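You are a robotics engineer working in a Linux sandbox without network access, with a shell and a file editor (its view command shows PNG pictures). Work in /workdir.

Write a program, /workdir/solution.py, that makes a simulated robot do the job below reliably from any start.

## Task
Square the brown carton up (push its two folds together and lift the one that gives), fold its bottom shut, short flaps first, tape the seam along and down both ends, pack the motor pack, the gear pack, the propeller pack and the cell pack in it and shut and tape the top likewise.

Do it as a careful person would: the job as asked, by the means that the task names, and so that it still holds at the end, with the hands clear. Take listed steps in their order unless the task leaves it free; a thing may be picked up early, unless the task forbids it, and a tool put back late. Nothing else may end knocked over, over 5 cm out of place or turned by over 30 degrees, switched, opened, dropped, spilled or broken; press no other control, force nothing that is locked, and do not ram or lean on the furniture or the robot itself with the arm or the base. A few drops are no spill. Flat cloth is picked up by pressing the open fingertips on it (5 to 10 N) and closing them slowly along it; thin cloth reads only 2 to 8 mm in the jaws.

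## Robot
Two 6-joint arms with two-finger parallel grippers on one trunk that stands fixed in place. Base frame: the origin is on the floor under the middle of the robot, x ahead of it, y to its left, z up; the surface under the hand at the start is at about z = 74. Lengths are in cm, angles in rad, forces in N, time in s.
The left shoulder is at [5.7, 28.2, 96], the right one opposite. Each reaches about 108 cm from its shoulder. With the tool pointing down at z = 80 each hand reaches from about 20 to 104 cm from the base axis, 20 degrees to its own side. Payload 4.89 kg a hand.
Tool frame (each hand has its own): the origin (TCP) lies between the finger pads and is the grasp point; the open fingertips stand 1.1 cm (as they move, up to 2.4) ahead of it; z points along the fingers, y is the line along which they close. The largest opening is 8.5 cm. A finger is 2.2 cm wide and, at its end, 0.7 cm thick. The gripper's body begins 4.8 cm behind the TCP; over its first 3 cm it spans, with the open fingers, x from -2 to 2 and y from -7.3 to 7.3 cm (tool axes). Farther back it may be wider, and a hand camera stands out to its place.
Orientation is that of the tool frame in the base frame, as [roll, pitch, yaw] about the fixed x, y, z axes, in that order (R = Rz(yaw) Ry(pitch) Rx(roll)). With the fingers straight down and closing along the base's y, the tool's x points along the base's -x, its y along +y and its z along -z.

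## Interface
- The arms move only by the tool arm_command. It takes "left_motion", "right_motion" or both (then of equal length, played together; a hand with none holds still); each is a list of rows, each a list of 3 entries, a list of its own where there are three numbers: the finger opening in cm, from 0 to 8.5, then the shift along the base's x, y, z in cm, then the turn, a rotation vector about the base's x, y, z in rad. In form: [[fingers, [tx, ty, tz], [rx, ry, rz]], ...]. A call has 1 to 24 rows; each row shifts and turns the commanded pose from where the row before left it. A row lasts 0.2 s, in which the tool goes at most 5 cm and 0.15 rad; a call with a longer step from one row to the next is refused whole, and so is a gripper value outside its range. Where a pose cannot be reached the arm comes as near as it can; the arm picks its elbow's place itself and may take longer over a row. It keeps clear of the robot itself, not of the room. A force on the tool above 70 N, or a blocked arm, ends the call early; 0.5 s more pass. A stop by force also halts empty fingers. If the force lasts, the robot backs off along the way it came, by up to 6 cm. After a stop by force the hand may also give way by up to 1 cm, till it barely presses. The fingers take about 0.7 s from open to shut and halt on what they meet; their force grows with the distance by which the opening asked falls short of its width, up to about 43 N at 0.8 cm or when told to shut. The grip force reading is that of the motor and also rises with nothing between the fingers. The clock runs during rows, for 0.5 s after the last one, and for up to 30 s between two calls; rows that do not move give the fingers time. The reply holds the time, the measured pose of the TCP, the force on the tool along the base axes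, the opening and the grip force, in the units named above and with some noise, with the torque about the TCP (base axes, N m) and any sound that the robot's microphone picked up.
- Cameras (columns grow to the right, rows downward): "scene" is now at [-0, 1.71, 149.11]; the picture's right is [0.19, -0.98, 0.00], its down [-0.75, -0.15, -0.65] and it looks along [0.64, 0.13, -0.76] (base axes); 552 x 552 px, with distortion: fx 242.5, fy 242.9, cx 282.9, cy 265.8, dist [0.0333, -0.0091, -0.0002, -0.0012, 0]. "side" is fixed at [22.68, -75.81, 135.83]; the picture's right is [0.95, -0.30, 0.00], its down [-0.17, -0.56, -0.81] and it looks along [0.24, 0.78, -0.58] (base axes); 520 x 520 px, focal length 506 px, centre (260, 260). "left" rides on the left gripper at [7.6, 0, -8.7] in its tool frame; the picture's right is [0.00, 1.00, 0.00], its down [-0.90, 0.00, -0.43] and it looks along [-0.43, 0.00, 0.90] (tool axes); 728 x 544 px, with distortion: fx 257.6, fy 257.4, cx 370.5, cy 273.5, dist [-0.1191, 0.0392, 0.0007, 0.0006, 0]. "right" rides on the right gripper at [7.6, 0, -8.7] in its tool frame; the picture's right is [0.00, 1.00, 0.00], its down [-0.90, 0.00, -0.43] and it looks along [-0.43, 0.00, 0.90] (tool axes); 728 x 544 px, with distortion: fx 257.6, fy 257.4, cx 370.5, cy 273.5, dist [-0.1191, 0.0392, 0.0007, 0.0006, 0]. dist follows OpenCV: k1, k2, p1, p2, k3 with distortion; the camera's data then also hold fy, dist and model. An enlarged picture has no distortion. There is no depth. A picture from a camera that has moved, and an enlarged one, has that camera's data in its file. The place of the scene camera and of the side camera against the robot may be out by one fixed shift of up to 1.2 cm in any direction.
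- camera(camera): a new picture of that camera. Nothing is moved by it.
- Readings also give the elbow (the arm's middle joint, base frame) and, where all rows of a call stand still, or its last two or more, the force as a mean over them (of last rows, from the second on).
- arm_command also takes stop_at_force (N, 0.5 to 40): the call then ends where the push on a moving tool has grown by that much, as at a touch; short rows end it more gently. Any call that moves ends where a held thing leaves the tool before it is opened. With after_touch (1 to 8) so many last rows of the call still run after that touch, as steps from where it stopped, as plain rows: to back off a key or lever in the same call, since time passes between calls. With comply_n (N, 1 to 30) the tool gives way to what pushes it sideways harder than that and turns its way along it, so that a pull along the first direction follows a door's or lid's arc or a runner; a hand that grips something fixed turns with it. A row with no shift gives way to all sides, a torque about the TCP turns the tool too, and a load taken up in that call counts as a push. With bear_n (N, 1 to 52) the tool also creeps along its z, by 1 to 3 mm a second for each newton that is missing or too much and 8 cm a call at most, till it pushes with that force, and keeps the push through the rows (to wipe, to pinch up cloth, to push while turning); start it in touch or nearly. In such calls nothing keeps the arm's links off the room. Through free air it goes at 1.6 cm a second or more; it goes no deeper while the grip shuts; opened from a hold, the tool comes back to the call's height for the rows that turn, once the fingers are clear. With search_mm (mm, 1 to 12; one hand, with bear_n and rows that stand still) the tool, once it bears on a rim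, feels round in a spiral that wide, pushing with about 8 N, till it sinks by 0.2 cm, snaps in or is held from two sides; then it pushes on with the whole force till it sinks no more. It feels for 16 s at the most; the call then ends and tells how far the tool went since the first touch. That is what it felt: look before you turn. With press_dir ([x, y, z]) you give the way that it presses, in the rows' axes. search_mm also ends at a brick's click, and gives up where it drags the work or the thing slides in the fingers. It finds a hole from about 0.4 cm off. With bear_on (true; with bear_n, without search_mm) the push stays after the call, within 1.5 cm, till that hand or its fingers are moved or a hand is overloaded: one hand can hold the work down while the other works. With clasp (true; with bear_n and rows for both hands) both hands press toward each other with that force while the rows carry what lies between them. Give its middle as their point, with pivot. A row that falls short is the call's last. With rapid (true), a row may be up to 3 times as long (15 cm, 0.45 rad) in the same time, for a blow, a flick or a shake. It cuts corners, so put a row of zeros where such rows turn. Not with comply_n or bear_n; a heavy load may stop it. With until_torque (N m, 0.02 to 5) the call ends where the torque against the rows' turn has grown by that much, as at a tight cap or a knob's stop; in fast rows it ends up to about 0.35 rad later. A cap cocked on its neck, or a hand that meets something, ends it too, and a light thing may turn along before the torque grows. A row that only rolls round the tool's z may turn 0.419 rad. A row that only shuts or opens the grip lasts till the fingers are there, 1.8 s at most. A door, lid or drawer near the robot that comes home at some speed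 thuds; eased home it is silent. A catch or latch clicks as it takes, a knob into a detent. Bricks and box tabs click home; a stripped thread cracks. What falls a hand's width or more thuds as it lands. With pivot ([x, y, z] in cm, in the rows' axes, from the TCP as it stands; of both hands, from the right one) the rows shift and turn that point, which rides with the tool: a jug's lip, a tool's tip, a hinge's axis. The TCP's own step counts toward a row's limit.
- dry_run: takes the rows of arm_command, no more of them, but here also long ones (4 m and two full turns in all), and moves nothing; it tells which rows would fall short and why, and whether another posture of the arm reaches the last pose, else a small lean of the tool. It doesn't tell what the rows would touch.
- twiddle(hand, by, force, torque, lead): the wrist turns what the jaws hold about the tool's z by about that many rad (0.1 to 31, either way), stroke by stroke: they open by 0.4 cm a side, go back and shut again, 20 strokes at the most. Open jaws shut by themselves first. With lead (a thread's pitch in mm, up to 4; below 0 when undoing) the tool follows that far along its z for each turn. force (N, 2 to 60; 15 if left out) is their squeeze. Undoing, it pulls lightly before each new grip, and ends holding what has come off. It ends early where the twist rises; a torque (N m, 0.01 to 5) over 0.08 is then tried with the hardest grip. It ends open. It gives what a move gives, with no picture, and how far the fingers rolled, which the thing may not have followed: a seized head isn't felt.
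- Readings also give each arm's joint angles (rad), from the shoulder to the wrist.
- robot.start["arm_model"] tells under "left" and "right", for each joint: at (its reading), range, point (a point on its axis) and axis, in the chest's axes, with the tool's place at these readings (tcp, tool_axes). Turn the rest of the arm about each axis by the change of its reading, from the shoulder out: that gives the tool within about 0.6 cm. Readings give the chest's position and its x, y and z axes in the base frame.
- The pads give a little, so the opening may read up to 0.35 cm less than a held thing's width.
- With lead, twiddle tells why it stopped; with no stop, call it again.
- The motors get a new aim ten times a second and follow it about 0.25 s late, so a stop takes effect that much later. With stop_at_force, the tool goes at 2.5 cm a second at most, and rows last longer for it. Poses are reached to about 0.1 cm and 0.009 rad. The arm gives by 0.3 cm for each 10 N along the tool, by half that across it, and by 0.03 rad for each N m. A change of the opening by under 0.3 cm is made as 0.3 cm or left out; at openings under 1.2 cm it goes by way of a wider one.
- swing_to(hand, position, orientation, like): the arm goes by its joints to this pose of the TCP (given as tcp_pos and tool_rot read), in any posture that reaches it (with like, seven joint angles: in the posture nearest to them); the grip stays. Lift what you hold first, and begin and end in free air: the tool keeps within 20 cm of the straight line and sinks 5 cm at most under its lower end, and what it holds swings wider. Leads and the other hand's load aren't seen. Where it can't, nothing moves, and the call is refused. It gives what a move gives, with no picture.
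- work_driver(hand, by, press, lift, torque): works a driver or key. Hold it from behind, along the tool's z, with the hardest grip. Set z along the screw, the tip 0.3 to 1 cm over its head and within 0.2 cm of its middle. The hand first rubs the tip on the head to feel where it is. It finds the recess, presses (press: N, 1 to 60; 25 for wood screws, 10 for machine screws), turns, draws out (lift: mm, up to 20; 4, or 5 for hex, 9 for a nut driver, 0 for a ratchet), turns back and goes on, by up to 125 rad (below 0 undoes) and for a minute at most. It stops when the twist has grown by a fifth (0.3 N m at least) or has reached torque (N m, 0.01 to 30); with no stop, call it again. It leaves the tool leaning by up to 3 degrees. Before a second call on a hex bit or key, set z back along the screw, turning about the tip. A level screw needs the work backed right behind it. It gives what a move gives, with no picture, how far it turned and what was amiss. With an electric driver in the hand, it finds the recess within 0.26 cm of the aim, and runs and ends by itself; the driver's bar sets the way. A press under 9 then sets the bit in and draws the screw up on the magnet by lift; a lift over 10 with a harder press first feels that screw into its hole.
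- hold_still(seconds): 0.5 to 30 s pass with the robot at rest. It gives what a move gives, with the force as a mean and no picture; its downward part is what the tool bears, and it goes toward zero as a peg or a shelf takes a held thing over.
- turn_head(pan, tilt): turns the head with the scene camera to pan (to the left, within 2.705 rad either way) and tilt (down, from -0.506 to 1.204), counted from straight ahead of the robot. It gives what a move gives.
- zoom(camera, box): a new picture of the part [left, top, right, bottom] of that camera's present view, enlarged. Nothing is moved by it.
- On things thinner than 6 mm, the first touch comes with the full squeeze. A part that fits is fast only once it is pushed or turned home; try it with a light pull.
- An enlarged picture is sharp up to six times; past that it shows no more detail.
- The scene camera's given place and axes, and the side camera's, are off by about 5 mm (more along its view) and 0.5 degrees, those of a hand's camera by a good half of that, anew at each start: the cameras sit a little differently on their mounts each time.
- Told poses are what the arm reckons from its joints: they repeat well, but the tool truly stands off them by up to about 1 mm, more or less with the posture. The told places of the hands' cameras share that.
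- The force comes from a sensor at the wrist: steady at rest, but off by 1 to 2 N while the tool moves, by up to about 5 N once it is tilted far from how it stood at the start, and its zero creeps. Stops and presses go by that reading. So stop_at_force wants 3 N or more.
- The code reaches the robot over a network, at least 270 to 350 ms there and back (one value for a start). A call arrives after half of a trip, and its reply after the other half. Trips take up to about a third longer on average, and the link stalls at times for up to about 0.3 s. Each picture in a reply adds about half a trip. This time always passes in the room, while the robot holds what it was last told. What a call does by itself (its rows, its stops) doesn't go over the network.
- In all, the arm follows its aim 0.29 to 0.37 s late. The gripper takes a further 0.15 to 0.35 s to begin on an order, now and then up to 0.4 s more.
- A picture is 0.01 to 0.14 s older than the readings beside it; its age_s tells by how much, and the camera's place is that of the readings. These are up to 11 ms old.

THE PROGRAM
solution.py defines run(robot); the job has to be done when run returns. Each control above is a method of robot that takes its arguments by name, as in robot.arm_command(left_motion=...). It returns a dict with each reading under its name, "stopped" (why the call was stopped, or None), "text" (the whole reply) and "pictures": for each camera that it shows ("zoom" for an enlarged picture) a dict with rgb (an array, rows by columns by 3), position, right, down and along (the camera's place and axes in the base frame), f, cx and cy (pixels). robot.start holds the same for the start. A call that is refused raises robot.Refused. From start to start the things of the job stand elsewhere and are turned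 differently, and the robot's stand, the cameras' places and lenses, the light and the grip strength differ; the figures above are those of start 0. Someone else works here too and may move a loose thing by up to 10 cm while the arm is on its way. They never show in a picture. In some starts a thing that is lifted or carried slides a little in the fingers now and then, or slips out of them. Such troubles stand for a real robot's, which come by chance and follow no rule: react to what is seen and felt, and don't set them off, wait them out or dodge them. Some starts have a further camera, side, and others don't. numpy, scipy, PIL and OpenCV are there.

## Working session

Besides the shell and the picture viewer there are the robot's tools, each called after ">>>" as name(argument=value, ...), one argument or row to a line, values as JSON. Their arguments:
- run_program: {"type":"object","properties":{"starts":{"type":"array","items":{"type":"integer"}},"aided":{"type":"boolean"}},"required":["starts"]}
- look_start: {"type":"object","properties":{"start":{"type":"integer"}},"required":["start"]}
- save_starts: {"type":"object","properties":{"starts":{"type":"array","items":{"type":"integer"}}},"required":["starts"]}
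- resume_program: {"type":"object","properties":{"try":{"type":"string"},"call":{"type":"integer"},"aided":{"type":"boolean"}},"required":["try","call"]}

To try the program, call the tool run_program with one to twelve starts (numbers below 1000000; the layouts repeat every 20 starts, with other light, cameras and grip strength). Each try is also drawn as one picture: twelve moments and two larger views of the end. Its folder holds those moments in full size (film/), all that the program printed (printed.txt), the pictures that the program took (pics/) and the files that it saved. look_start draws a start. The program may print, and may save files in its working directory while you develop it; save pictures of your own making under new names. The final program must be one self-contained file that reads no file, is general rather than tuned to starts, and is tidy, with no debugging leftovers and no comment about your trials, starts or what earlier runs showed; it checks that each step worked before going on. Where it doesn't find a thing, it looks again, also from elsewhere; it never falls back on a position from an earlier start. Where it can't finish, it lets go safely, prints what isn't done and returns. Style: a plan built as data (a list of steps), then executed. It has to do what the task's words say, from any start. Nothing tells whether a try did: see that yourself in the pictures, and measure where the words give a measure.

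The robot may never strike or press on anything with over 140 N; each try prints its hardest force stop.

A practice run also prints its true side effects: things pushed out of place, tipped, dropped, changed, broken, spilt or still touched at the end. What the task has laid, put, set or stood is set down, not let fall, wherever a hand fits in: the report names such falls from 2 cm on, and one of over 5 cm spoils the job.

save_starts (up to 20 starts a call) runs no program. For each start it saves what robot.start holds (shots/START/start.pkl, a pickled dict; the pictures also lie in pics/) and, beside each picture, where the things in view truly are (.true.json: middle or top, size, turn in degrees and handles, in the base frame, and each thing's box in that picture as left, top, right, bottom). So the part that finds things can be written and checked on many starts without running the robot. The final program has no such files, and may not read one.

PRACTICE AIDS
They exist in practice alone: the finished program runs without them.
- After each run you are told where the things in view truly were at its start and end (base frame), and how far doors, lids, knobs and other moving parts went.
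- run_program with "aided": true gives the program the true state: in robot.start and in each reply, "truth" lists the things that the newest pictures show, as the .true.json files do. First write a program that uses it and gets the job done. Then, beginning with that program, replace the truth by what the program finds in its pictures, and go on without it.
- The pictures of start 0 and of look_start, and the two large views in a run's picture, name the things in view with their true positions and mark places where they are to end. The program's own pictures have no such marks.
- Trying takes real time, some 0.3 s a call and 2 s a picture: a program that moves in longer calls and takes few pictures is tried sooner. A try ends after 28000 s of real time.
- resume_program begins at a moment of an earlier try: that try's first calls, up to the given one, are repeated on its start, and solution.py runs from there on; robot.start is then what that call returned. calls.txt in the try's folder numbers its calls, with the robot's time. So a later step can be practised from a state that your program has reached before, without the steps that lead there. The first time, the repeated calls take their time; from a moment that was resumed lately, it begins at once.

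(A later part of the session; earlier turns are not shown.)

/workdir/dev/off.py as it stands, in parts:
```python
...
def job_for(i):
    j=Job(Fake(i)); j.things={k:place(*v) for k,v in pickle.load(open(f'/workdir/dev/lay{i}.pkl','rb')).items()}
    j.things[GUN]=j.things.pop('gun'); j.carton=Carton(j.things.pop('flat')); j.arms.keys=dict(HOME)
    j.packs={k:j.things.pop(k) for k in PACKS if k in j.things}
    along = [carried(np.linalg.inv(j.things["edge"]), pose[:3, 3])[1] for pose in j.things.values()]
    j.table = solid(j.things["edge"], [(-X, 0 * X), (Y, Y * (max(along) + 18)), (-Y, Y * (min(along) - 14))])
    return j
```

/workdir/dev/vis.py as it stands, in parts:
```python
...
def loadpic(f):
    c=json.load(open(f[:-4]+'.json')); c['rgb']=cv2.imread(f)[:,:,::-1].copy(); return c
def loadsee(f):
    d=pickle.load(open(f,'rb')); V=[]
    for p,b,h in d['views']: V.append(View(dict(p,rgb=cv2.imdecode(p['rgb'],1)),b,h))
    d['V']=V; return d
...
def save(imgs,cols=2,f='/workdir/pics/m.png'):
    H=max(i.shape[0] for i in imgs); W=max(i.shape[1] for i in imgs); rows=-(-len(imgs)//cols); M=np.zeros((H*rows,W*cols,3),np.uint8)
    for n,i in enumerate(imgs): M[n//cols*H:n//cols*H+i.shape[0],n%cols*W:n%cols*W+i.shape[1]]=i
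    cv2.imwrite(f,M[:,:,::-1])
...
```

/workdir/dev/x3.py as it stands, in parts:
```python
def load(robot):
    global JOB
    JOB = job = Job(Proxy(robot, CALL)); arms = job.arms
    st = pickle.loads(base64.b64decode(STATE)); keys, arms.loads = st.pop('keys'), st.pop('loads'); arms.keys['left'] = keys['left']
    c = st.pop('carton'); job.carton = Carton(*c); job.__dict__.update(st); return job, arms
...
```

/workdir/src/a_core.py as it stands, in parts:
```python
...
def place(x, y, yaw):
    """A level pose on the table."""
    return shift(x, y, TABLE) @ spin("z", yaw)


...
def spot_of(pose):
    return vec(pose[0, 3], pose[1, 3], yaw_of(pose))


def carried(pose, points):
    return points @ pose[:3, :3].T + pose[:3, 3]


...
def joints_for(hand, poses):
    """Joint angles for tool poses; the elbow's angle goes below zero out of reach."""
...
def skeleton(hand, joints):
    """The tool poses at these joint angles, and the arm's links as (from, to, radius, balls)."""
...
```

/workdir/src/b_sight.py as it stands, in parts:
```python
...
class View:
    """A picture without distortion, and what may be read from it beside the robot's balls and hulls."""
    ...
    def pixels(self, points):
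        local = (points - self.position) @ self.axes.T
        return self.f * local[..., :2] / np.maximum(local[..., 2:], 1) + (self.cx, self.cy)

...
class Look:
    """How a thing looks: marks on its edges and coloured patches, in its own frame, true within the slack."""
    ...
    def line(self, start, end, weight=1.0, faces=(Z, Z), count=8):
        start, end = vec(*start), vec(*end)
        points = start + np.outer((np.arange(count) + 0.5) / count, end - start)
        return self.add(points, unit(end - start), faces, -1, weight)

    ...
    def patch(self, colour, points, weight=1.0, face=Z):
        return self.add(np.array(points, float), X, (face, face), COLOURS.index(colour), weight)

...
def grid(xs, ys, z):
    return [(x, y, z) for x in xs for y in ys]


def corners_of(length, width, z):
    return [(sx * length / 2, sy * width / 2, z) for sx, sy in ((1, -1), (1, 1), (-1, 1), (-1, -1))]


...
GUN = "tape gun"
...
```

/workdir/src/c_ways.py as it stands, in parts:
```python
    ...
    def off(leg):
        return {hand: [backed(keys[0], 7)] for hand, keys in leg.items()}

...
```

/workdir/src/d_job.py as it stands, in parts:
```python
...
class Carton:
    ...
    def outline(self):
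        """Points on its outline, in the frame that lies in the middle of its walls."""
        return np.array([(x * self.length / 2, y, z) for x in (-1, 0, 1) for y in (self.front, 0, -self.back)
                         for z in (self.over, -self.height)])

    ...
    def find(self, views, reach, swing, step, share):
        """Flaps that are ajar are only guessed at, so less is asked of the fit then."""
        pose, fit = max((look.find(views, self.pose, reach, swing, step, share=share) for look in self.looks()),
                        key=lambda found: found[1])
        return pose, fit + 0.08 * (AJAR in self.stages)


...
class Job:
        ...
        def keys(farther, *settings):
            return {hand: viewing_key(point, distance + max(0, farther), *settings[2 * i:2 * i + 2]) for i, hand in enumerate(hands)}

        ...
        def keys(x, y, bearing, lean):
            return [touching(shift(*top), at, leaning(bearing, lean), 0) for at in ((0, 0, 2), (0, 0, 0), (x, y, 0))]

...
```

View /workdir/runs/070_start21/film.png

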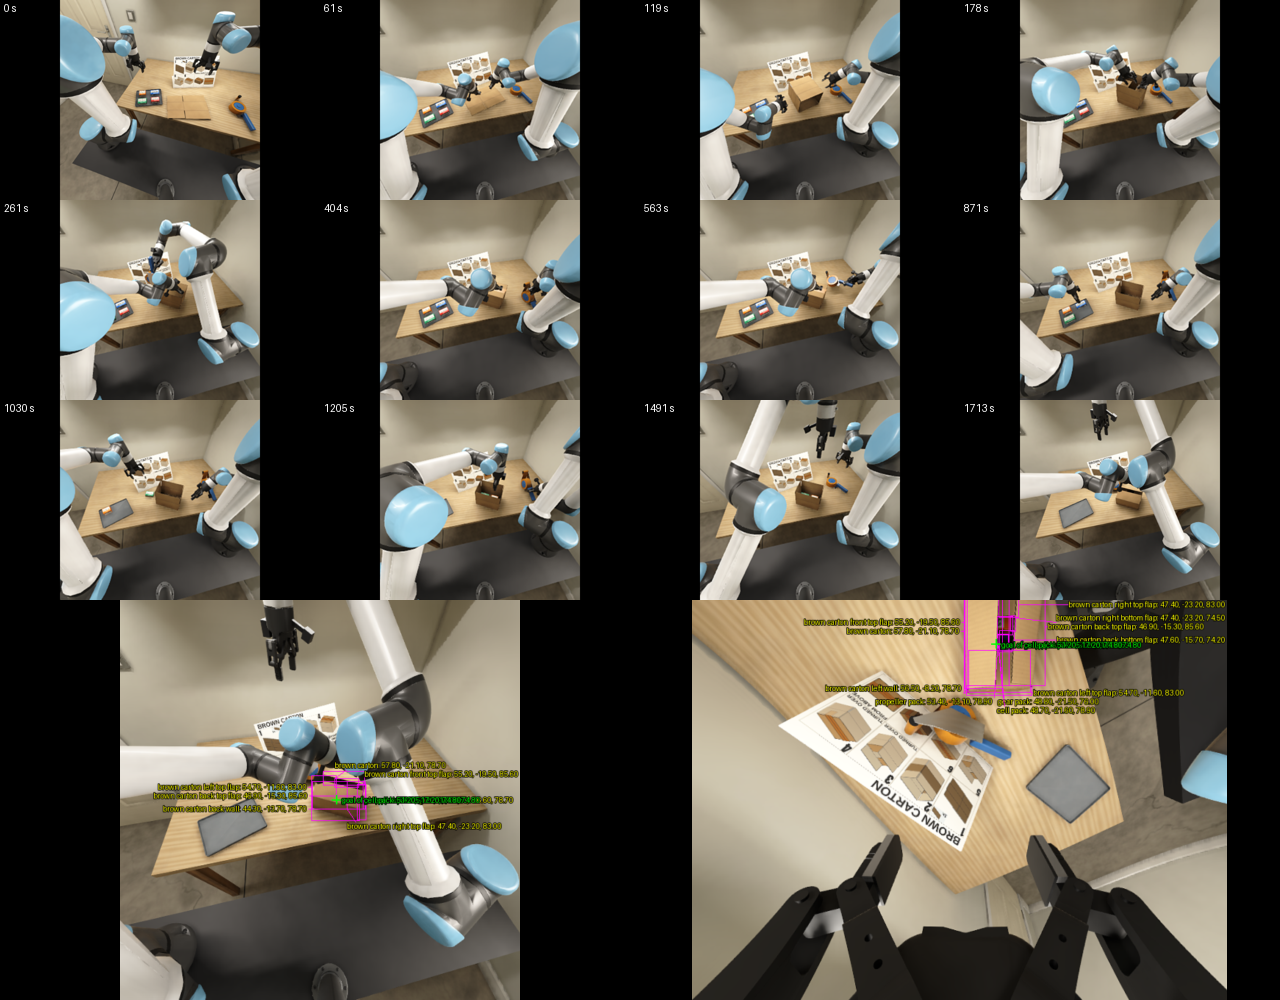

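```bash
cd /workdir && grep -n "blocked" runs/070_start2[014]/printed.txt | cut -c1-260 | grep -v slipping; python3 dev/mont.py 2 640 runs/070_start21/film/06_563s.png runs/070_start21/film/09_1205s.png; cat dev/mont.py | head -20
```

```text
runs/070_start21/printed.txt:82:Could not put the tape gun back after the bottom: a move was stopped in row 3 (right hand): the arm was blocked; the commanded pose is now the measured one.
runs/070_start21/printed.txt:180:Could not have the tape gun at hand for the top: a move was stopped in row 2 (right hand): the arm was blocked (forearm on something outside); the commanded pose is now the measured one.
runs/070_start24/printed.txt:53:Could not have the tape gun at hand while holding the bottom: a move was stopped in row 4 (right hand): the arm was blocked (forearm on something outside); the commanded pose is now the measured one.
import sys
from PIL import Image, ImageDraw
def mont(files,out,cols=2,w=None):
    ims=[Image.open(f).convert('RGB') for f in files]
    if w: ims=[i.resize((w,int(i.height*w/i.width)),Image.LANCZOS) for i in ims]
    W=max(i.width for i in ims); H=max(i.height for i in ims)
    rows=(len(ims)+cols-1)//cols
    m=Image.new('RGB',(W*cols,H*rows))
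    for k,(i,f) in enumerate(zip(ims,files)):
        ImageDraw.Draw(i).text((3,3),f.split('/')[-1],fill=(255,255,0))
        m.paste(i,((k%cols)*W,(k//cols)*H))
    m.save(out)
if __name__=='__main__':
    mont(sys.argv[3:],'/workdir/pics/m.png',int(sys.argv[1]),int(sys.argv[2]) or None)
```

View /workdir/pics/m.png

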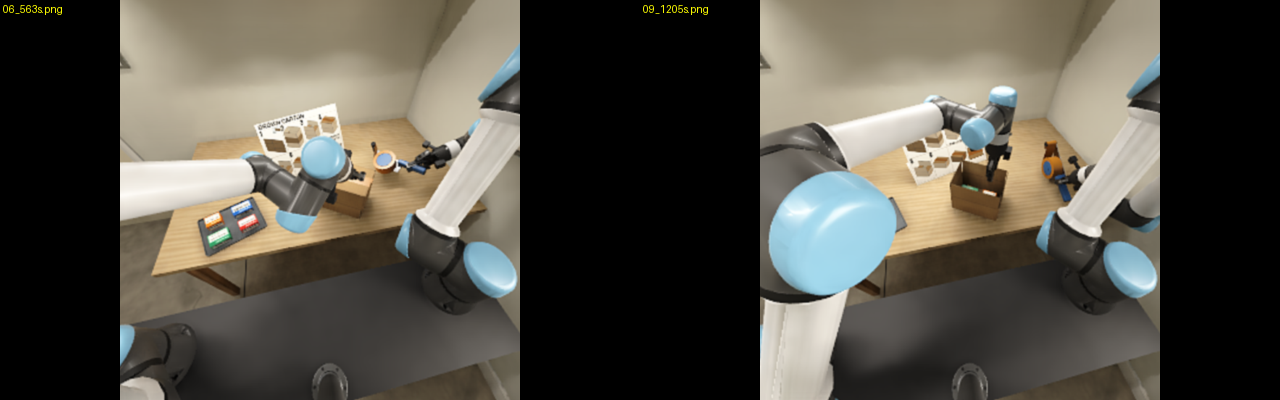

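```bash
cd /workdir && awk '/^#12 /{f=1} /^#11 /{if(f)g++} f&&g<1' runs/070_start24/printed.txt | cut -c1-200 | head -40; cat dev/off.py | head -40; python3 - <<'E'
import pickle
st=pickle.load(open('/workdir/shots/1/start.pkl','rb'))
print(st.keys())
E
```

```text
#12 take the tape gun for the bottom @87 243s
  90 see_thing tape gun [55.9 -47.9 -1.1] fit 0.37 err [-0.7 -0.1 0.0] -0 tilt 0/0
  95 grasp slide 0.8 turn -0.0 fit 0.63 err [-0.1 0.1 -0.0]
  98 SLIP in take_gun hand at [ 63.6  -48.66  95.5 ]
  100 snap F[ 0.45  7.87 12.1 ] B[-0.48 -7.46 12.1 ] L[10.71 -0.05 12.1 ] R[-10.69   0.37  12.1 ] dyaw -0.9 bbf=90 btf=6 bw=93 fbf=90 lbf=90 lw=87 rbf=90 rw=87
Could not take the tape gun for the bottom: what the right hand held has slipped out.
#10 have the tape gun at hand while holding the bottom @102 279s
  104 fallen tape gun views 1 reach 14 [40.5 -47.7 78.0] up [0.4 -0.9 -0.2] fit 0.39
  109 fallen tape gun views 2 reach 4 [40.9 -47.9 77.2] up [0.4 -0.9 0.0] fit 0.36
  109 search_for tape gun [42.2 -45.6 -14.7] fit 0.04
  search taping_grasp [  8. -11.  -9.] room -8.8 at 2
  search drag [ 14.  -2. 181.   4.] room 2.9 at 5
  114 332s slipping:2225 r24 l[-1.9 4.1 5.1] R[-0.2 0.3 0.0]w0.00 STOP row 4 (right hand): the force on the tool changed
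  120 fallen tape gun views 1 reach 14 [54.6 -50.3 77.6] up [0.4 -0.9 -0.1] fit 0.42 err [-0.2 -0.2 0.5] -0 tilt 95/90
  125 fallen tape gun views 2 reach 4 [54.9 -50.3 77.3] up [0.4 -0.9 -0.0] fit 0.36
  125 search_for tape gun [56.2 -48.0 -18.3] fit 0.06
  128 see_thing tape gun [55.0 -50.4 -9.4] fit 0.21 err [0.2 -0.2 0.1] -0 tilt 91/90
  137 411s slipping:2225 r13 l[-1.1 4.2 4.7] R[2.4 2.1 0.1]w3.41 STOP row 11 (right hand): the force on the tool change
  139 415s slipping:2225 r4 l[0.2 3.1 5.2] R[1.6 2.1 1.6]w6.01 STOP row 4 (right hand): the arm was blocked (forearm 
  140 snap F[ 0.45  7.87 12.2 ] B[-0.35 -7.5  12.2 ] L[10.74  0.09 12.2 ] R[-10.69   0.37  12.1 ] dyaw -0.9 bbf=84 bw=92 fbf=81 lbf=90 lw=88 rbf=90 rw=88
Could not have the tape gun at hand while holding the bottom: a move was stopped in row 4 (right hand): the arm was blocked (forearm on something outside); the commanded pose is now the measured one.
  143 421s slipping:2225 r7 L[-1.7 3.5 0.4]w8.52 R[2.3 2.8 1.9]w7.51 STOP row 5 (right hand): the arm was blocked; the comm
#7 have the tape gun at hand for the bottom @143 421s
  146 see_thing tape gun [52.3 -50.4 -2.1] fit 0.17 err [-1.2 0.6 2.0] -0 tilt 28/0
  148 fallen tape gun views 1 reach 14 [53.3 -49.9 74.3] up [0.0 -0.1 1.0] fit 0.29 err [-0.2 -0.0 0.2] -1 tilt 4/0
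  153 fallen tape gun views 2 reach 4 [53.5 -50.1 74.1] up [-0.0 -0.0 1.0] fit 0.26
  153 search_for tape gun [53.6 -49.9 -2.2] fit 0.32
  155 see_thing tape gun [52.9 -50.0 -2.0] fit 0.38 err [-0.6 -0.2 0.0] 0 tilt 0/0
  163 500s slipping:2225 r13 l[-1.7 3.4 0.4] R[-0.4 -0.3 0.0]w2.20 STOP row 9 (right hand): the force on the tool changed
  166 see_thing tape gun [57.8 -52.0 6.5] fit 0.36 err [0.1 -0.2 0.0] 0 tilt 0/0
#8 fold the bottom's short flaps @166 504s
  169 carton 1,0.5 moved [0.2 1.8 5.8] fit 0.27 err [-0.1 0.5 3.6] bbf=51 bw=90 fbf=51 lbf=87 lw=90 rbf=87 rw=90
  172 carton 1,0.5 moved [0.2 1.5 3.8] fit 0.25 err [-0.1 0.3 1.6] bbf=51 bw=90 fbf=51 lbf=87 lw=90 rbf=87 rw=90
  172 carton 1,0.5 moved [0.2 1.5 3.7] fit 0.25 err [-0.2 0.2 1.6] bbf=51 bw=90 fbf=51 lbf=87 lw=90 rbf=87 rw=90
  175 carton 1,0.5 moved [-0.0 0.2 1.2] fit 0.28 err [-0.2 0.4 2.8] bbf=51 bw=90 fbf=51 lbf=87 lw=90 rbf=87 rw=90
#9 fold the bottom's long flaps @184 587s
  187 carton 1,1 moved [6.6 2.3 -4.4] fit 0.28 err [0.7 -0.2 0.4] bbf=90 bw=88 fbf=57 ftf=8 lbf=90 lw=92 rbf=90 rw=92
  189 carton 1,1 moved [6.6 2.3 -4.9] fit 0.26 err [0.6 -0.2 -0.1] bbf=90 bw=88 fbf=57 ftf=8 lbf=90 lw=92 rbf=90 rw=92
  192 carton 1,1 moved [0.1 0.0 0.5] fit 0.27 err [0.7 -0.2 0.4] bbf=90 bw=88 fbf=57 ftf=8 lbf=90 lw=92 rbf=90 rw=92
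  194 carton 1,1 moved [0.0 0.1 0.6] fit 0.24 err [0.7 -0.2 0.5] bbf=90 bw=88 fbf=57 ftf=8 lbf=90 lw=92 rbf=90 rw=92
exec(open('/workdir/dev/vis.py').read())
class Fake:
    def __init__(s,i): s.start=pickle.load(open(f'/workdir/shots/{i}/start.pkl','rb'))
def job_for(i):
    j=Job(Fake(i)); j.things={k:place(*v) for k,v in pickle.load(open(f'/workdir/dev/lay{i}.pkl','rb')).items()}
    j.things[GUN]=j.things.pop('gun'); j.carton=Carton(j.things.pop('flat')); j.arms.keys=dict(HOME)
    j.packs={k:j.things.pop(k) for k in PACKS if k in j.things}
    along = [carried(np.linalg.inv(j.things["edge"]), pose[:3, 3])[1] for pose in j.things.values()]
    j.table = solid(j.things["edge"], [(-X, 0 * X), (Y, Y * (max(along) + 18)), (-Y, Y * (min(along) - 14))])
    return j
dict_keys(['stopped', 'text', 'clock', 'left_tcp_pos', 'left_tool_rot', 'left_wrist_force', 'left_wrist_torque', 'left_gripper_width', 'left_gripper_force', 'left_joint angles', 'left_elbow', 'right_tcp_pos', 'right_tool_rot', 'right_wrist_force', 'right_wrist_torque', 'right_gripper_width', 'right_gripper_force', 'right_joint angles', 'right_elbow', 'chest position', 'chest axes', 'head pan, tilt', 'pictures', 'arm_model'])
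```

```bash
cd /workdir && cat dev/vis.py | head -40; cat > /tmp/a.py <<'E'
exec(open('/workdir/dev/off.py').read())
import base64
for f in ('070_start24/see146','070_start21/see501','070_start21/see214','070_start20/see516','070_start20/see528'):
    d=pickle.load(open(f'/workdir/runs/{f}.pkl','rb'))
    pose=d['keys']['right'][0]; j=joints_for('right',pose[None]); poses,links=skeleton('right',j)
    print(f,'tcp',pose[:3,3].round(1),'z',pose[:3,2].round(2),'j',j[0].round(2))
    for a,b,r,n in links[1:]: print('   ',a[0].round(0),b[0].round(0),r)
for i in (0,1,4): 
    j=job_for(i); print(i,{k:spot_of(v).round(0) for k,v in j.things.items()})
E
python3 /tmp/a.py
```

```text
import sys,json,glob,pickle,time
for f in('a_core','b_sight','c_ways','d_job'): exec(open(f'/workdir/src/{f}.py').read())
np.set_printoptions(precision=2,suppress=True,linewidth=220)
def truth(s):
    T={}
    for f in glob.glob(f'/workdir/shots/{s}/pics/*.true.json'):
        d=json.load(open(f)); L=d if isinstance(d,list) else d.get('things',d)
        for t in L: T[t['name']]=t
    return T
def true_spots(T):
    out={}
    for k,n,off,dy in(('brown carton','flat',(-7.5,0),180),('packing tray','tray',(0,0),0),('carton leaflet','leaflet',(-9.65,0),90),('blue tape gun','gun',(-9.45,-1.7),0),*[(p,p,(0,0),0) for p in PACKS]):
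        if k in T: out[n]=spot_of(place(*T[k]['centre'][:2],T[k]['yaw']+dy)@shift(*off))
    return out
def draw(img,view,look,pose,col):
    for m in look.marks:
        u,v=view.pixels(carried(pose,m[:3])); cv2.circle(img,(int(round(u*16)),int(round(v*16))),14,col if m[12]<0 else (255,255,0),-1,cv2.LINE_AA,4)
def loadpic(f):
    c=json.load(open(f[:-4]+'.json')); c['rgb']=cv2.imread(f)[:,:,::-1].copy(); return c
def loadsee(f):
    d=pickle.load(open(f,'rb')); V=[]
    for p,b,h in d['views']: V.append(View(dict(p,rgb=cv2.imdecode(p['rgb'],1)),b,h))
    d['V']=V; return d
def overlay(V,look,poses,k=1.0):
    out=[]
    for v in V:
        img=(v.rgb*255*(0.5+0.5*v.open[...,None])).astype(np.uint8); img=cv2.resize(img,None,fx=k,fy=k,interpolation=cv2.INTER_CUBIC)
        for pose,col in zip(poses,((255,0,0),(0,0,255),(0,255,0))):
            if pose is None: continue
            eye=carried(np.linalg.inv(pose),v.position)
            for m in look.marks:
                if max((eye-m[:3])@m[6:9],(eye-m[:3])@m[9:12])<0.1*np.linalg.norm(eye-m[:3]): continue
                u,w=(v.pixels(carried(pose,m[:3]))+0.5)*k-0.5; cv2.circle(img,(int(round(u*16)),int(round(w*16))),18,col if m[12]<0 else (255,255,0),-1,cv2.LINE_AA,4)
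        out.append(img)
    return out
def save(imgs,cols=2,f='/workdir/pics/m.png'):
    H=max(i.shape[0] for i in imgs); W=max(i.shape[1] for i in imgs); rows=-(-len(imgs)//cols); M=np.zeros((H*rows,W*cols,3),np.uint8)
    for n,i in enumerate(imgs): M[n//cols*H:n//cols*H+i.shape[0],n%cols*W:n%cols*W+i.shape[1]]=i
    cv2.imwrite(f,M[:,:,::-1])
def calib(s):
070_start24/see146 tcp [ 53.5 -48.2  89.3] z [ 0.33 -0.4  -0.85] j [-0.25  0.15  2.39  3.    1.89 -0.51]
    [ 10. -28.  96.] [ 16. -30. 138.] 6.0
    [ 13. -42. 138.] [ 34. -48. 106.] 4.5
    [ 33. -50. 106.] [ 37. -36. 106.] 4.5
    [ 41. -37. 108.] [ 46. -38. 110.] 4.5
    [ 47. -40. 107.] [ 51. -45.  97.] 4.2
070_start21/see501 tcp [ 55.9 -50.6  91.2] z [ 0.32 -0.4  -0.86] j [-0.3   0.15  2.31  2.91  1.86 -0.53]
    [ 10. -29.  96.] [ 16. -30. 138.] 6.0
    [ 13. -42. 138.] [ 36. -50. 108.] 4.5
    [ 35. -52. 108.] [ 40. -38. 108.] 4.5
    [ 44. -40. 110.] [ 48. -41. 112.] 4.5
    [ 49. -43. 109.] [ 53. -47.  99.] 4.2
070_start21/see214 tcp [ 48.3 -60.3  92.8] z [ 0.61  0.07 -0.79] j [-1.03 -0.1   2.52  2.74  0.98  2.02]
    [ 18. -35.  96.] [ 16. -31. 138.] 6.0
    [  6. -37. 138.] [ 18. -60. 109.] 4.5
    [ 16. -61. 109.] [ 29. -54. 109.] 4.5
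    [ 31. -58. 110.] [ 34. -62. 112.] 4.5
    [ 36. -62. 109.] [ 43. -61. 100.] 4.2
070_start20/see516 tcp [ 54.5 -67.3  96.1] z [ 0.42  0.65 -0.63] j [-1.06  0.3   1.82  1.59  0.82 -2.27]
    [ 18. -35.  96.] [ 24. -46. 137.] 6.0
    [ 14. -52. 137.] [ 29. -82. 116.] 4.5
    [ 28. -83. 116.] [ 40. -76. 116.] 4.5
    [ 42. -79. 114.] [ 44. -83. 111.] 4.5
    [ 46. -81. 109.] [ 51. -73. 102.] 4.2
070_start20/see528 tcp [ 52.4 -68.2 106.8] z [ 0.41  0.67 -0.62] j [-1.1   0.19  1.65  1.26  0.84 -2.33]
    [ 18. -36.  96.] [ 22. -43. 138.] 6.0
    [ 11. -48. 138.] [ 28. -82. 127.] 4.5
    [ 26. -83. 127.] [ 39. -77. 127.] 4.5
    [ 41. -81. 125.] [ 43. -84. 122.] 4.5
    [ 44. -82. 119.] [ 49. -74. 112.] 4.2
0 {'tray': array([55., 21., 28.]), 'leaflet': array([ 67., -17.,  -2.]), 'edge': array([22., -1., -0.]), 'tape gun': array([ 35., -50.,  -9.])}
1 {'tray': array([48., 31., 21.]), 'leaflet': array([73., -9., 17.]), 'edge': array([ 32., -17.,   0.]), 'tape gun': array([ 43., -53.,  16.])}
4 {'tray': array([  63.,   28., -132.]), 'leaflet': array([ 74., -12.,  -4.]), 'edge': array([32., -8., -0.]), 'tape gun': array([ 57., -47.,  -0.])}
```

```bash
cd /workdir && ls runs/070_start20/pics | head -8; cat > /tmp/a.py <<'E'
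exec(open('/workdir/dev/off.py').read())
out=[]
for run in ('070_start20','070_start21','069_start22','070_start23','070_start24','069_start27'):
    f=sorted(glob.glob(f'/workdir/runs/{run}/pics/*_scene.png'))[1]
    v=View(loadpic(f))
    xs,ys=np.meshgrid(np.arange(130,0,-0.5),np.arange(80,-130,-0.5),indexing='ij')
    P=np.stack([xs,ys,0*xs+74],-1); uv=v.pixels(P).astype(np.float32)
    img=(cv2.remap(v.rgb,uv[...,0],uv[...,1],cv2.INTER_LINEAR)*255).astype(np.uint8)
    for y in range(-120,80,20): cv2.line(img,(int((80-y)*2),0),(int((80-y)*2),6),(255,0,0)); cv2.putText(img,str(y),(int((80-y)*2)-12,18),0,0.35,(255,0,0))
    for x in range(20,130,20): cv2.putText(img,str(x),(0,int((130-x)*2)+4),0,0.35,(255,0,0))
    out.append(img)
save(out,3)
E
python3 /tmp/a.py
```

```text
000_left.json
000_left.png
000_right.json
000_right.png
000_scene.json
000_scene.png
000_side.json
000_side.png
```

View /workdir/pics/m.png

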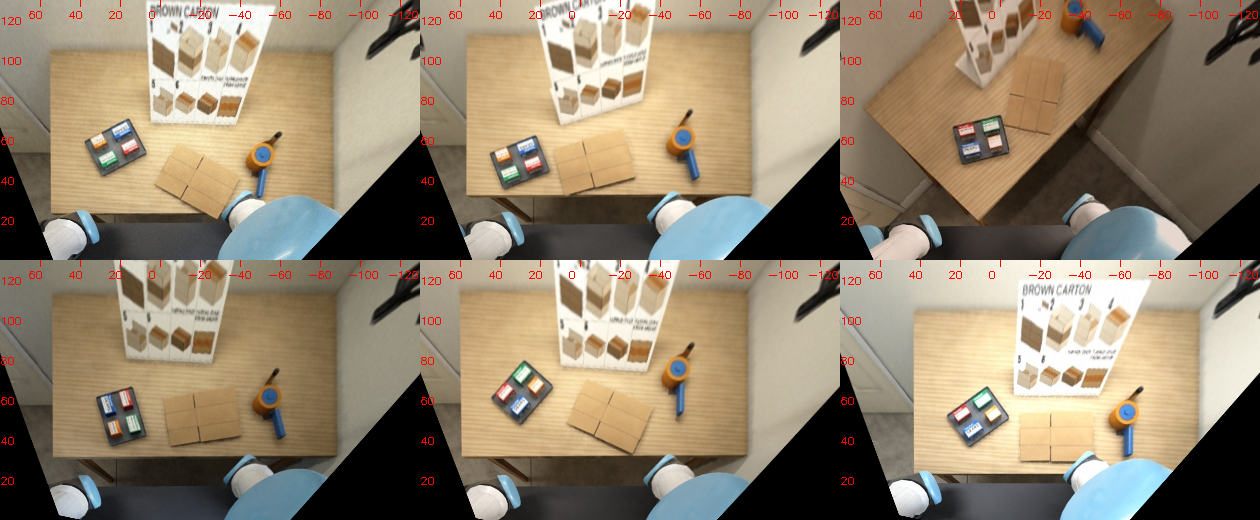

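```bash
cd /workdir && awk '/^#35 /{f=1} /^#36 /{f=0} f' runs/070_start23/printed.txt | cut -c1-170 | grep -v snap | head -20;  awk '/^#14 /{f=1} /^#16 /{f=0} f' runs/070_start23/printed.txt | cut -c1-170 | grep -v "snap\|heard" | head -40; ls runs/070_start23/see5[34]*
```

```text
#35 put the tape gun back after the top @525 1289s
  527 grasp slide -0.0 turn 0.6 fit 0.65 err [0.0 0.0 -0.1]
  530 SLIP in lay_gun_down hand at [ 51.99 -56.25  94.52]
Could not put the tape gun back after the top: what the right hand held has slipped out.
#35 put the tape gun back after the top @533 1304s
  534 see_thing tape gun [51.0 -58.6 -177.2] fit 0.04 err [5.7 -2.9 19.5] -147 tilt 145/90
  536 fallen tape gun views 1 reach 14 [27.1 -52.0 77.4] up [0.4 -0.9 0.0] fit 0.32
  541 fallen tape gun views 2 reach 4 [27.9 -53.1 79.0] up [0.5 -0.8 -0.3] fit 0.23 err [1.3 -1.6 3.5] -1 tilt 106/90
  541 search_for tape gun [30.2 -52.5 -39.3] fit 0.02 err [2.8 -2.7 -1.2] -9 tilt 0/90
  search drag [ 14.   2. 181.   3.] room -2.5 at 7
Could not put the tape gun back after the top: the hand cannot get at the gun's handle.
#35 put the tape gun back after the top @544 1343s
  545 see_thing tape gun [28.0 -53.2 -30.0] fit 0.30 err [1.4 -1.5 3.5] 0 tilt 106/90
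  search drag [ 14.   2. 179.   4.] room -2.5 at 7
Could not put the tape gun back after the top: the hand cannot get at the gun's handle.
#35 put the tape gun back after the top @548 1353s
  549 see_thing tape gun [27.5 -53.0 -30.1] fit 0.30
  search drag [ 14.   2. 181.   3.] room -2.9 at 7
Could not put the tape gun back after the top: the hand cannot get at the gun's handle.
#35 put the tape gun back after the top @552 1364s
#14 put the tape gun back after the bottom @125 299s
  127 grasp slide 0.1 turn 0.3 fit 0.59 err [0.0 0.0 -0.0]
  130 SLIP in lay_gun_down hand at [ 51.18 -56.22  93.39]
Could not put the tape gun back after the bottom: what the right hand held has slipped out.
#14 put the tape gun back after the bottom @134 315s
  135 see_thing tape gun [54.4 -60.1 -163.4] fit 0.03 err [-3.7 2.4 16.7] -169 tilt 162/0
  137 fallen tape gun views 1 reach 14 [39.0 -66.5 73.9] up [0.0 0.1 1.0] fit 0.42 err [-0.1 -0.2 0.4] 1 tilt 5/0
  142 fallen tape gun views 2 reach 4 [39.1 -66.5 74.0] up [0.0 -0.0 1.0] fit 0.30 err [0.2 -0.2 0.0] -1 tilt 0/0
  142 search_for tape gun [39.1 -66.5 4.8] fit 0.36 err [0.1 -0.3 0.0] -1 tilt 0/0
  144 see_thing tape gun [38.4 -66.6 5.6] fit 0.40 err [-0.6 -0.3 0.0] -0 tilt 0/0
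  152 372s slipping:2225 r13 l[-0.8 -1.7 0.7] R[-1.1 -0.1 -0.8]w2.21 STOP row 9 (right hand): the force on the tool changed
  155 see_thing tape gun [45.2 -57.8 16.4] fit 0.32 err [-0.6 -0.4 0.0] -1 tilt 0/0
#15 check the bottom's tape @155 376s
  158 carton 1,2 moved [0.1 1.6 1.7] fit 0.46 err [0.3 0.3 -0.4] bbf=90 bw=92 fbf=90 lbf=90 lw=88 rbf=90 rw=88
Could not check the bottom's tape: the tape is missing on the left seam.
#10 have the tape gun at hand while holding the bottom @162 393s
#11 see where the bottom's seam lies @162 393s
  164 carton 1,2 moved [0.1 1.5 2.8] fit 0.35 err [0.4 0.1 0.8] bbf=90 bw=92 fbf=90 lbf=90 lw=88 rbf=90 rw=88
  166 carton 1,2 moved [-0.2 1.2 1.6] fit 0.28 err [0.0 -0.2 -0.5] bbf=90 bw=92 fbf=90 lbf=90 lw=88 rbf=90 rw=88
#12 take the tape gun for the bottom @166 401s
  169 see_thing tape gun [45.2 -57.7 16.4] fit 0.34 err [-0.6 -0.3 0.0] -1 tilt 0/0
  174 grasp slide 0.6 turn -0.1 fit 0.69 err [-0.1 0.1 -0.1]
#13 tape the bottom @176 428s
  184 grasp slide 0.0 turn 1.4 fit 0.65 err [-0.0 0.1 0.0]
  204 480s slipping:2225 r7 L[-0.8 -1.4 0.8]w6.08 r[1.4 0.3 -3.8] STOP row 3 (left hand): the held thing left the tool; 
  228 522s slipping:2225 r5 L[-0.4 -2.0 1.1]w6.05 r[-1.0 0.3 -4.9] STOP row 3 (left hand): the held thing left the tool; 
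#14 put the tape gun back after the bottom @229 523s
  231 grasp slide 0.0 turn 0.6 fit 0.59 err [-0.0 0.1 -0.0]
  233 535s slipping:2225 r8 l[-0.4 -1.6 0.6] R[-1.1 -0.3 -3.8]w2.21 STOP row 4 (right hand): the force on the tool changed
  236 see_thing tape gun [44.5 -58.0 15.5] fit 0.31 err [-0.6 -0.4 0.0] -0 tilt 0/0
#15 check the bottom's tape @236 538s
  239 carton 1,2 moved [0.3 0.5 0.6] fit 0.47 err [0.3 0.3 0.1] bbf=90 bw=92 fbf=90 lbf=90 lw=88 rbf=90 rw=88
  241 carton 1,2 moved [-0.2 0.0 0.8] fit 0.50 err [-0.2 -0.1 0.4] bbf=90 bw=92 fbf=90 lbf=90 lw=88 rbf=90 rw=88
runs/070_start23/see534.pkl
runs/070_start23/see536.pkl
runs/070_start23/see541.pkl
runs/070_start23/see545.pkl
runs/070_start23/see549.pkl
```

```bash
cd /workdir && cat > /tmp/a.py <<'E'
exec(open('/workdir/dev/off.py').read())
out=[]
for n in (158,239):
    d=loadsee(f'/workdir/runs/070_start23/see{n}.pkl'); v=d['V'][0]
    img=(v.rgb*255).astype(np.uint8); out.append(cv2.resize(img[40:400,180:560],None,fx=1.1,fy=1.1))
d=loadsee(f'/workdir/runs/070_start23/see541.pkl'); v=d['V'][0]
img=(v.rgb*255).astype(np.uint8); out.append(cv2.resize(img[40:400,180:560],None,fx=1.1,fy=1.1))
save(out,3)
E
python3 /tmp/a.py; awk '/^#13 /{f=1} /^#14 /{if(f)exit} f' runs/070_start23/printed.txt | cut -c1-150
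```

```text
#13 tape the bottom @77 215s
  80 grasp slide -0.0 turn 0.9 fit 0.62 err [0.0 0.0 -0.1]
  88 236s slipping:2225 r3 l[-1.1 0.2 12.3] R[4.2 -0.5 -5.4]w2.21 heard: rip
  89 237s slipping:2225 r3 l[-0.7 0.1 12.1] R[4.0 -0.4 -4.7]w2.21 heard: rip
  90 239s slipping:2225 r3 l[-1.5 -0.1 11.5] R[4.1 0.1 -4.6]w2.21 heard: rip
  96 248s slipping:2225 r1 l[-0.6 -0.5 9.0] R[0.8 -1.1 2.4]w2.21 heard: rip
  98 250s slipping:2225 r3 l[-0.4 -0.4 9.0] R[1.5 -0.3 3.5]w2.21 heard: rip
  99 252s slipping:2225 r2 l[-0.3 -0.5 9.0] R[0.6 0.2 7.2]w2.21 heard: rip
  100 254s slipping:2225 r7 L[-1.1 -0.8 0.8]w6.05 r[-0.7 0.2 -2.5] STOP row 3 (left hand): the held thing left the tool; 
  108 268s slipping:2225 r5 l[0.5 -1.1 8.2] R[1.1 0.7 4.6]w2.21 heard: snap, rip
  109 270s slipping:2225 r7 l[0.1 -1.0 7.9] R[0.4 -0.7 1.5]w2.21 heard: rip
  110 273s slipping:2225 r7 l[0.4 -0.9 8.2] R[-0.7 -1.2 1.2]w2.21 heard: rip
  116 284s slipping:2225 r2 l[0.7 -1.0 13.6] R[-5.7 -0.8 -2.0]w2.21 heard: rip
  118 287s slipping:2225 r2 l[1.5 -1.7 13.4] R[-6.9 -0.4 -1.7]w2.21 heard: rip
  119 288s slipping:2225 r2 l[1.4 -1.4 13.6] R[-6.8 -0.5 -2.6]w2.21 heard: rip
  122 293s slipping:2225 r3 l[1.1 -1.4 13.2] R[-3.5 -1.1 -4.9]w2.24 heard: snap
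  124 297s slipping:2225 r5 L[-0.5 -1.2 0.7]w6.05 r[-0.4 -0.1 -4.9] STOP row 3 (left hand): the held thing left the tool; 
```

View /workdir/pics/m.png

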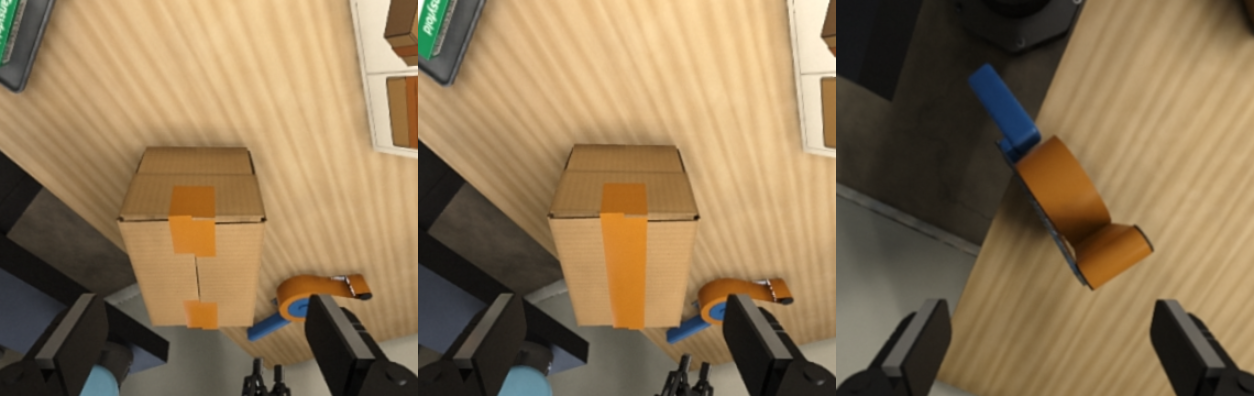

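```bash
cd /workdir && grep -c "snap, rip\|rip, snap" runs/0[456]*/printed.txt runs/07*/printed.txt | grep -v ":0" | head -20; echo; grep -l "tape the top @" runs/0[456]*/printed.txt runs/07*/printed.txt | wc -l; grep -h "tape is missing" runs/*/printed.txt | sort | uniq -c; grep -H "tape is missing" runs/*/printed.txt | cut -d: -f1 | uniq; for f in runs/06[0-9]*/printed.txt runs/07*/printed.txt; do awk -v f=$f '/^#[0-9]+ tape the/{n=0;t=1;next} /^#/{if(t&&n!=1)print f, "snaps",n; t=0} t&&/heard:.*snap/{n++}' $f; done
```

```text
runs/052_start8/printed.txt:1
runs/053_start8/printed.txt:1
runs/054_start3/printed.txt:2
runs/054_start5/printed.txt:2
runs/054_start9/printed.txt:1
runs/056_start5/printed.txt:2
runs/058_start0/printed.txt:4
runs/058_start10/printed.txt:3
runs/058_start12/printed.txt:2
runs/058_start13/printed.txt:2
runs/058_start15/printed.txt:2
runs/058_start16/printed.txt:2
runs/058_start17/printed.txt:3
runs/058_start18/printed.txt:2
runs/058_start7/printed.txt:8
runs/060_start20/printed.txt:2
runs/060_start21/printed.txt:2
runs/060_start23/printed.txt:2
runs/060_start24/printed.txt:2
runs/060_start26/printed.txt:2

34
      6 Could not check the bottom's tape: the tape is missing on the left seam.
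      1 Could not check the bottom's tape: the tape is missing on the right end.
      5 Could not check the top's tape: the tape is missing on the right end.
runs/058_start0/printed.txt
runs/058_start14/printed.txt
runs/058_start7/printed.txt
runs/061_start50/printed.txt
runs/070_start23/printed.txt
runs/060_start20/printed.txt snaps 3
runs/060_start21/printed.txt snaps 3
runs/060_start23/printed.txt snaps 3
runs/060_start24/printed.txt snaps 3
runs/060_start26/printed.txt snaps 3
runs/060_start27/printed.txt snaps 3
runs/060_start28/printed.txt snaps 3
runs/060_start29/printed.txt snaps 3
runs/060_start31/printed.txt snaps 3
runs/060_start34/printed.txt snaps 3
runs/060_start39/printed.txt snaps 3
runs/060_start45/printed.txt snaps 3
runs/063_start61/printed.txt snaps 0
runs/063_start63/printed.txt snaps 0
runs/063_start64/printed.txt snaps 0
runs/063_start65/printed.txt snaps 0
runs/063_start68/printed.txt snaps 0
runs/063_start69/printed.txt snaps 0
runs/063_start74/printed.txt snaps 0
runs/063_start76/printed.txt snaps 0
runs/063_start78/printed.txt snaps 0
runs/069_start22/printed.txt snaps 3
runs/069_start27/printed.txt snaps 3
runs/070_start20/printed.txt snaps 3
runs/070_start21/printed.txt snaps 0
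runs/070_start23/printed.txt snaps 2
runs/070_start23/printed.txt snaps 3
runs/070_start24/printed.txt snaps 0
runs/070_start24/printed.txt snaps 3
```

```bash
cd /workdir && for r in 060_start20 069_start27 070_start20; do echo $r; grep "snap" runs/$r/printed.txt | grep heard | cut -c1-150; done; echo; grep -B3 -A2 "snap, rip" runs/060_start20/printed.txt | cut -c1-150 | head -20
```

```text
060_start20
  129 293s move:1055 r3 l[-0.0 -1.3 11.3] R[-0.1 0.2 -2.2]w2.21 [-12.32  -5.8   49.  ] heard: snap
  285 673s move:1055 r3 l[-0.4 -1.4 11.2] R[6.8 -1.4 -3.8]w2.21 [11.21 -4.07 95.  ] heard: rip, snap, rip
  314 719s move:1055 r2 l[0.3 -0.3 13.2] R[-2.7 -1.6 -0.1]w2.21 [-12.05  -5.8   35.  ] heard: snap, rip
  316 724s move:1055 r7 l[-0.4 -0.4 13.0] R[1.5 -1.4 -2.6]w2.21 [-16.05   4.    55.  ] heard: snap
069_start27
  120 282s move:1188 r3 l[2.4 0.3 14.7] R[-3.8 -0.4 2.7]w2.21 [-12.66  -5.8   55.  ] heard: snap
  301 704s move:1188 r3 l[1.3 0.6 12.9] R[5.5 -0.2 -1.8]w2.21 [11.16 -4.07 95.  ] heard: rip, snap, rip
  330 752s move:1188 r2 l[2.6 2.4 13.7] R[-3.2 -1.9 1.7]w2.21 [-11.72  -5.8   35.  ] heard: snap, rip
  332 757s move:1188 r7 l[2.0 1.6 13.2] R[1.4 -0.9 -0.7]w2.21 [-15.72   4.    55.  ] heard: snap
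070_start20
  202 509s slipping:2225 r3 l[-0.1 -1.4 12.0] R[-2.1 -0.0 -2.8]w2.21 heard: snap
  460 1145s slipping:2225 r3 l[-0.7 -1.9 11.2] R[6.8 -0.2 -3.9]w2.24 heard: rip, snap, rip
  488 1190s slipping:2225 r2 l[0.0 0.2 12.9] R[-6.4 0.1 0.2]w2.21 heard: snap, rip
  490 1194s slipping:2225 r7 l[-0.9 -1.0 12.1] R[1.2 -0.1 -2.2]w2.21 heard: snap

#26 tape the top @275 655s
  278 grasp slide 0.0 turn 1.5 fit 0.92 err [0.0 0.0 -0.0]
  284 672s move:1055 r1 l[-0.4 -1.0 11.8] R[6.9 -0.4 -3.2]w2.21 [11.25 -5.8  95.  ] heard: rip
  285 673s move:1055 r3 l[-0.4 -1.4 11.2] R[6.8 -1.4 -3.8]w2.21 [11.21 -4.07 95.  ] heard: rip, snap, rip
  286 675s move:1055 r3 l[-0.3 -1.4 11.2] R[6.4 -0.6 -3.4]w2.21 [11.17 -2.33 95.  ] heard: rip
  287 676s move:1055 r3 l[-0.5 -1.5 11.3] R[7.2 -2.1 -3.9]w2.24 [11.1 -0.6 95. ] heard: rip
--
  310 714s move:1055 r2 l[0.4 -0.4 12.8] R[-3.2 -1.0 -1.8]w2.21 [-12.18  -1.2   35.  ] heard: rip
  312 717s move:1055 r2 l[0.5 -0.2 13.3] R[-3.6 -1.5 -0.5]w2.21 [-12.06  -2.73  35.  ] heard: rip
  313 718s move:1055 r2 l[0.6 0.5 13.6] R[-5.2 -1.2 0.1]w2.21 [-12.02  -4.27  35.  ] heard: rip
  314 719s move:1055 r2 l[0.3 -0.3 13.2] R[-2.7 -1.6 -0.1]w2.21 [-12.05  -5.8   35.  ] heard: snap, rip
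  316 724s move:1055 r7 l[-0.4 -0.4 13.0] R[1.5 -1.4 -2.6]w2.21 [-16.05   4.    55.  ] heard: snap
  317 725s tape:1519 r5 L[-0.7 -1.1 -0.5]w5.73 r[2.6 -0.8 -2.9] STOP row 3 (left hand): the held thing left the tool; 
```

```bash
cd /workdir && cat > dev/tab.py <<'E'
exec(open('/workdir/dev/off.py').read())
import re
runs={}
for d in sorted(glob.glob('/workdir/runs/0*_start*')):
    fs=sorted(glob.glob(d+'/pics/*_scene.png'))
    if len(fs)>1 and int(re.findall(r'pics/(\d+)',fs[1])[0])<14: runs[int(d.split('start')[1])%20]=fs[1]
def tl(a,b):
    look = Look().outline(corners_of(a, b, 0), count=15)
    look.patch("brown", grid((-38,-30), range(-60, 61, 10), 0)+grid(range(-30,31,10),(b/2-3,),0), 3)
    return look.patch("other", grid((-45, -49), range(-60, 61, 10), 0), 1.5)
if __name__=='__main__':
  for i in sorted(runs):
    v=View(loadpic(runs[i])); j=job_for(i)
    around=place(*spot_of(j.carton.pose)*(1,1,0)+(20,0,0))
    t=time.time(); pose,fit=tl(81,142).find([v],around,30,70,3); t=time.time()-t
    best=max(((tl(a,b).find([v],pose,2,2,0.5)[1],a,b) for a in (79,80,81,82) for b in (138,140,142,144)))
    e=np.linalg.inv(j.things['edge'])@pose
    print(i,spot_of(pose).round(1),round(fit,2),np.round(best,2),'vs edge',spot_of(e).round(1),'things',[carried(np.linalg.inv(pose),p[:3,3])[:2].round(0) for p in (j.things[GUN],j.carton.pose)],round(t,1))
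E
python3 dev/tab.py
```

```text
0 [ 64.3 -15.9   0.2] 0.44 [  0.44  82.   142.  ] vs edge [ 42.  -14.6   0.6] things [array([-30., -34.]), array([-26.,  -3.])] 0.6
1 [ 73.6 -13.9   0.3] 0.48 [  0.48  81.   142.  ] vs edge [42.   3.   0.1] things [array([-30., -39.]), array([-26.,   9.])] 0.7
2 [98.9 -9.4 45.7] 0.52 [  0.52  81.   140.  ] vs edge [ 39.9 -14.5   0.6] things [array([-17., -29.]), array([-17.,   6.])] 0.6
3 [ 72.5 -17.    0.3] 0.52 [  0.52  81.   142.  ] vs edge [38.6  4.5 -0.1] things [array([-25., -40.]), array([-21.,  -4.])] 0.7
4 [ 73.1 -11.6   0.4] 0.42 [  0.52  82.   144.  ] vs edge [40.6 -3.2  0.5] things [array([-17., -35.]), array([-22.,  -3.])] 0.5
5 [ 73.5 -27.9   0. ] 0.49 [  0.51  82.   142.  ] vs edge [ 41.  -23.5   0.2] things [array([-30., -33.]), array([-27.,   1.])] 0.5
6 [ 79.  -31.3   0.4] 0.42 [  0.52  82.   144.  ] vs edge [ 39.5 -13.    0.1] things [array([-25., -36.]), array([-20.,  -5.])] 0.4
7 [ 63.8 -27.8  -0.3] 0.43 [  0.44  82.   144.  ] vs edge [ 41.5 -25.5  -0.3] things [array([-28., -34.]), array([-23.,   0.])] 0.5
8 [ 73.1 -23.7  -0.5] 0.48 [  0.54  82.   144.  ] vs edge [ 39.5 -23.8  -0.3] things [array([-19., -35.]), array([-24.,   2.])] 0.4
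9 [ 66.4 -26.3  -0.2] 0.51 [  0.51  80.   142.  ] vs edge [ 38.7 -21.6  -0.5] things [array([-17., -43.]), array([-14.,   3.])] 0.5
10 [ 76.9 -21.3  -0.3] 0.51 [  0.51  82.   142.  ] vs edge [40.8  4.9 -0.4] things [array([-15., -36.]), array([-23.,   5.])] 0.5
11 [ 73.4 -32.4   0. ] 0.47 [  0.53  80.   140.  ] vs edge [ 40.5 -21.7  -1. ] things [array([-29., -36.]), array([-21.,  -3.])] 0.4
12 [ 72.8 -33.8   0.2] 0.52 [  0.52  82.   142.  ] vs edge [ 40.6 -23.9   0.2] things [array([-28., -31.]), array([-20.,  -1.])] 0.4
13 [ 69.  -22.6   0.6] 0.48 [  0.48  82.   142.  ] vs edge [41.   9.4  0. ] things [array([-32., -31.]), array([-21.,  -9.])] 0.5
14 [ 72.4 -26.3   0.3] 0.51 [  0.51  81.   142.  ] vs edge [39.1 -7.6 -0.5] things [array([-29., -36.]), array([-25.,  -2.])] 0.5
15 [ 72.  -27.6   0. ] 0.46 [  0.52  79.   140.  ] vs edge [ 40.7 -19.1   0.4] things [array([-16., -33.]), array([-23.,  -1.])] 0.5
16 [ 72.8 -12.1   0.7] 0.49 [  0.51  80.   140.  ] vs edge [40.1  7.8  0.8] things [array([-21., -33.]), array([-20.,  -5.])] 0.4
17 [ 72.8 -26.3   0. ] 0.52 [  0.52  82.   142.  ] vs edge [ 40.7 -15.6   0. ] things [array([-27., -35.]), array([-22.,  -1.])] 0.5
18 [ 64.4 -31.9  -0.2] 0.43 [  0.43  80.   142.  ] vs edge [ 42.4 -34.4  -1.3] things [array([-19., -36.]), array([-19.,   7.])] 0.4
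19 [ 72.9 -11.8   0.1] 0.53 [  0.54  82.   142.  ] vs edge [40.2 -2.2 -0. ] things [array([-30., -35.]), array([-17.,  -5.])] 0.5
```

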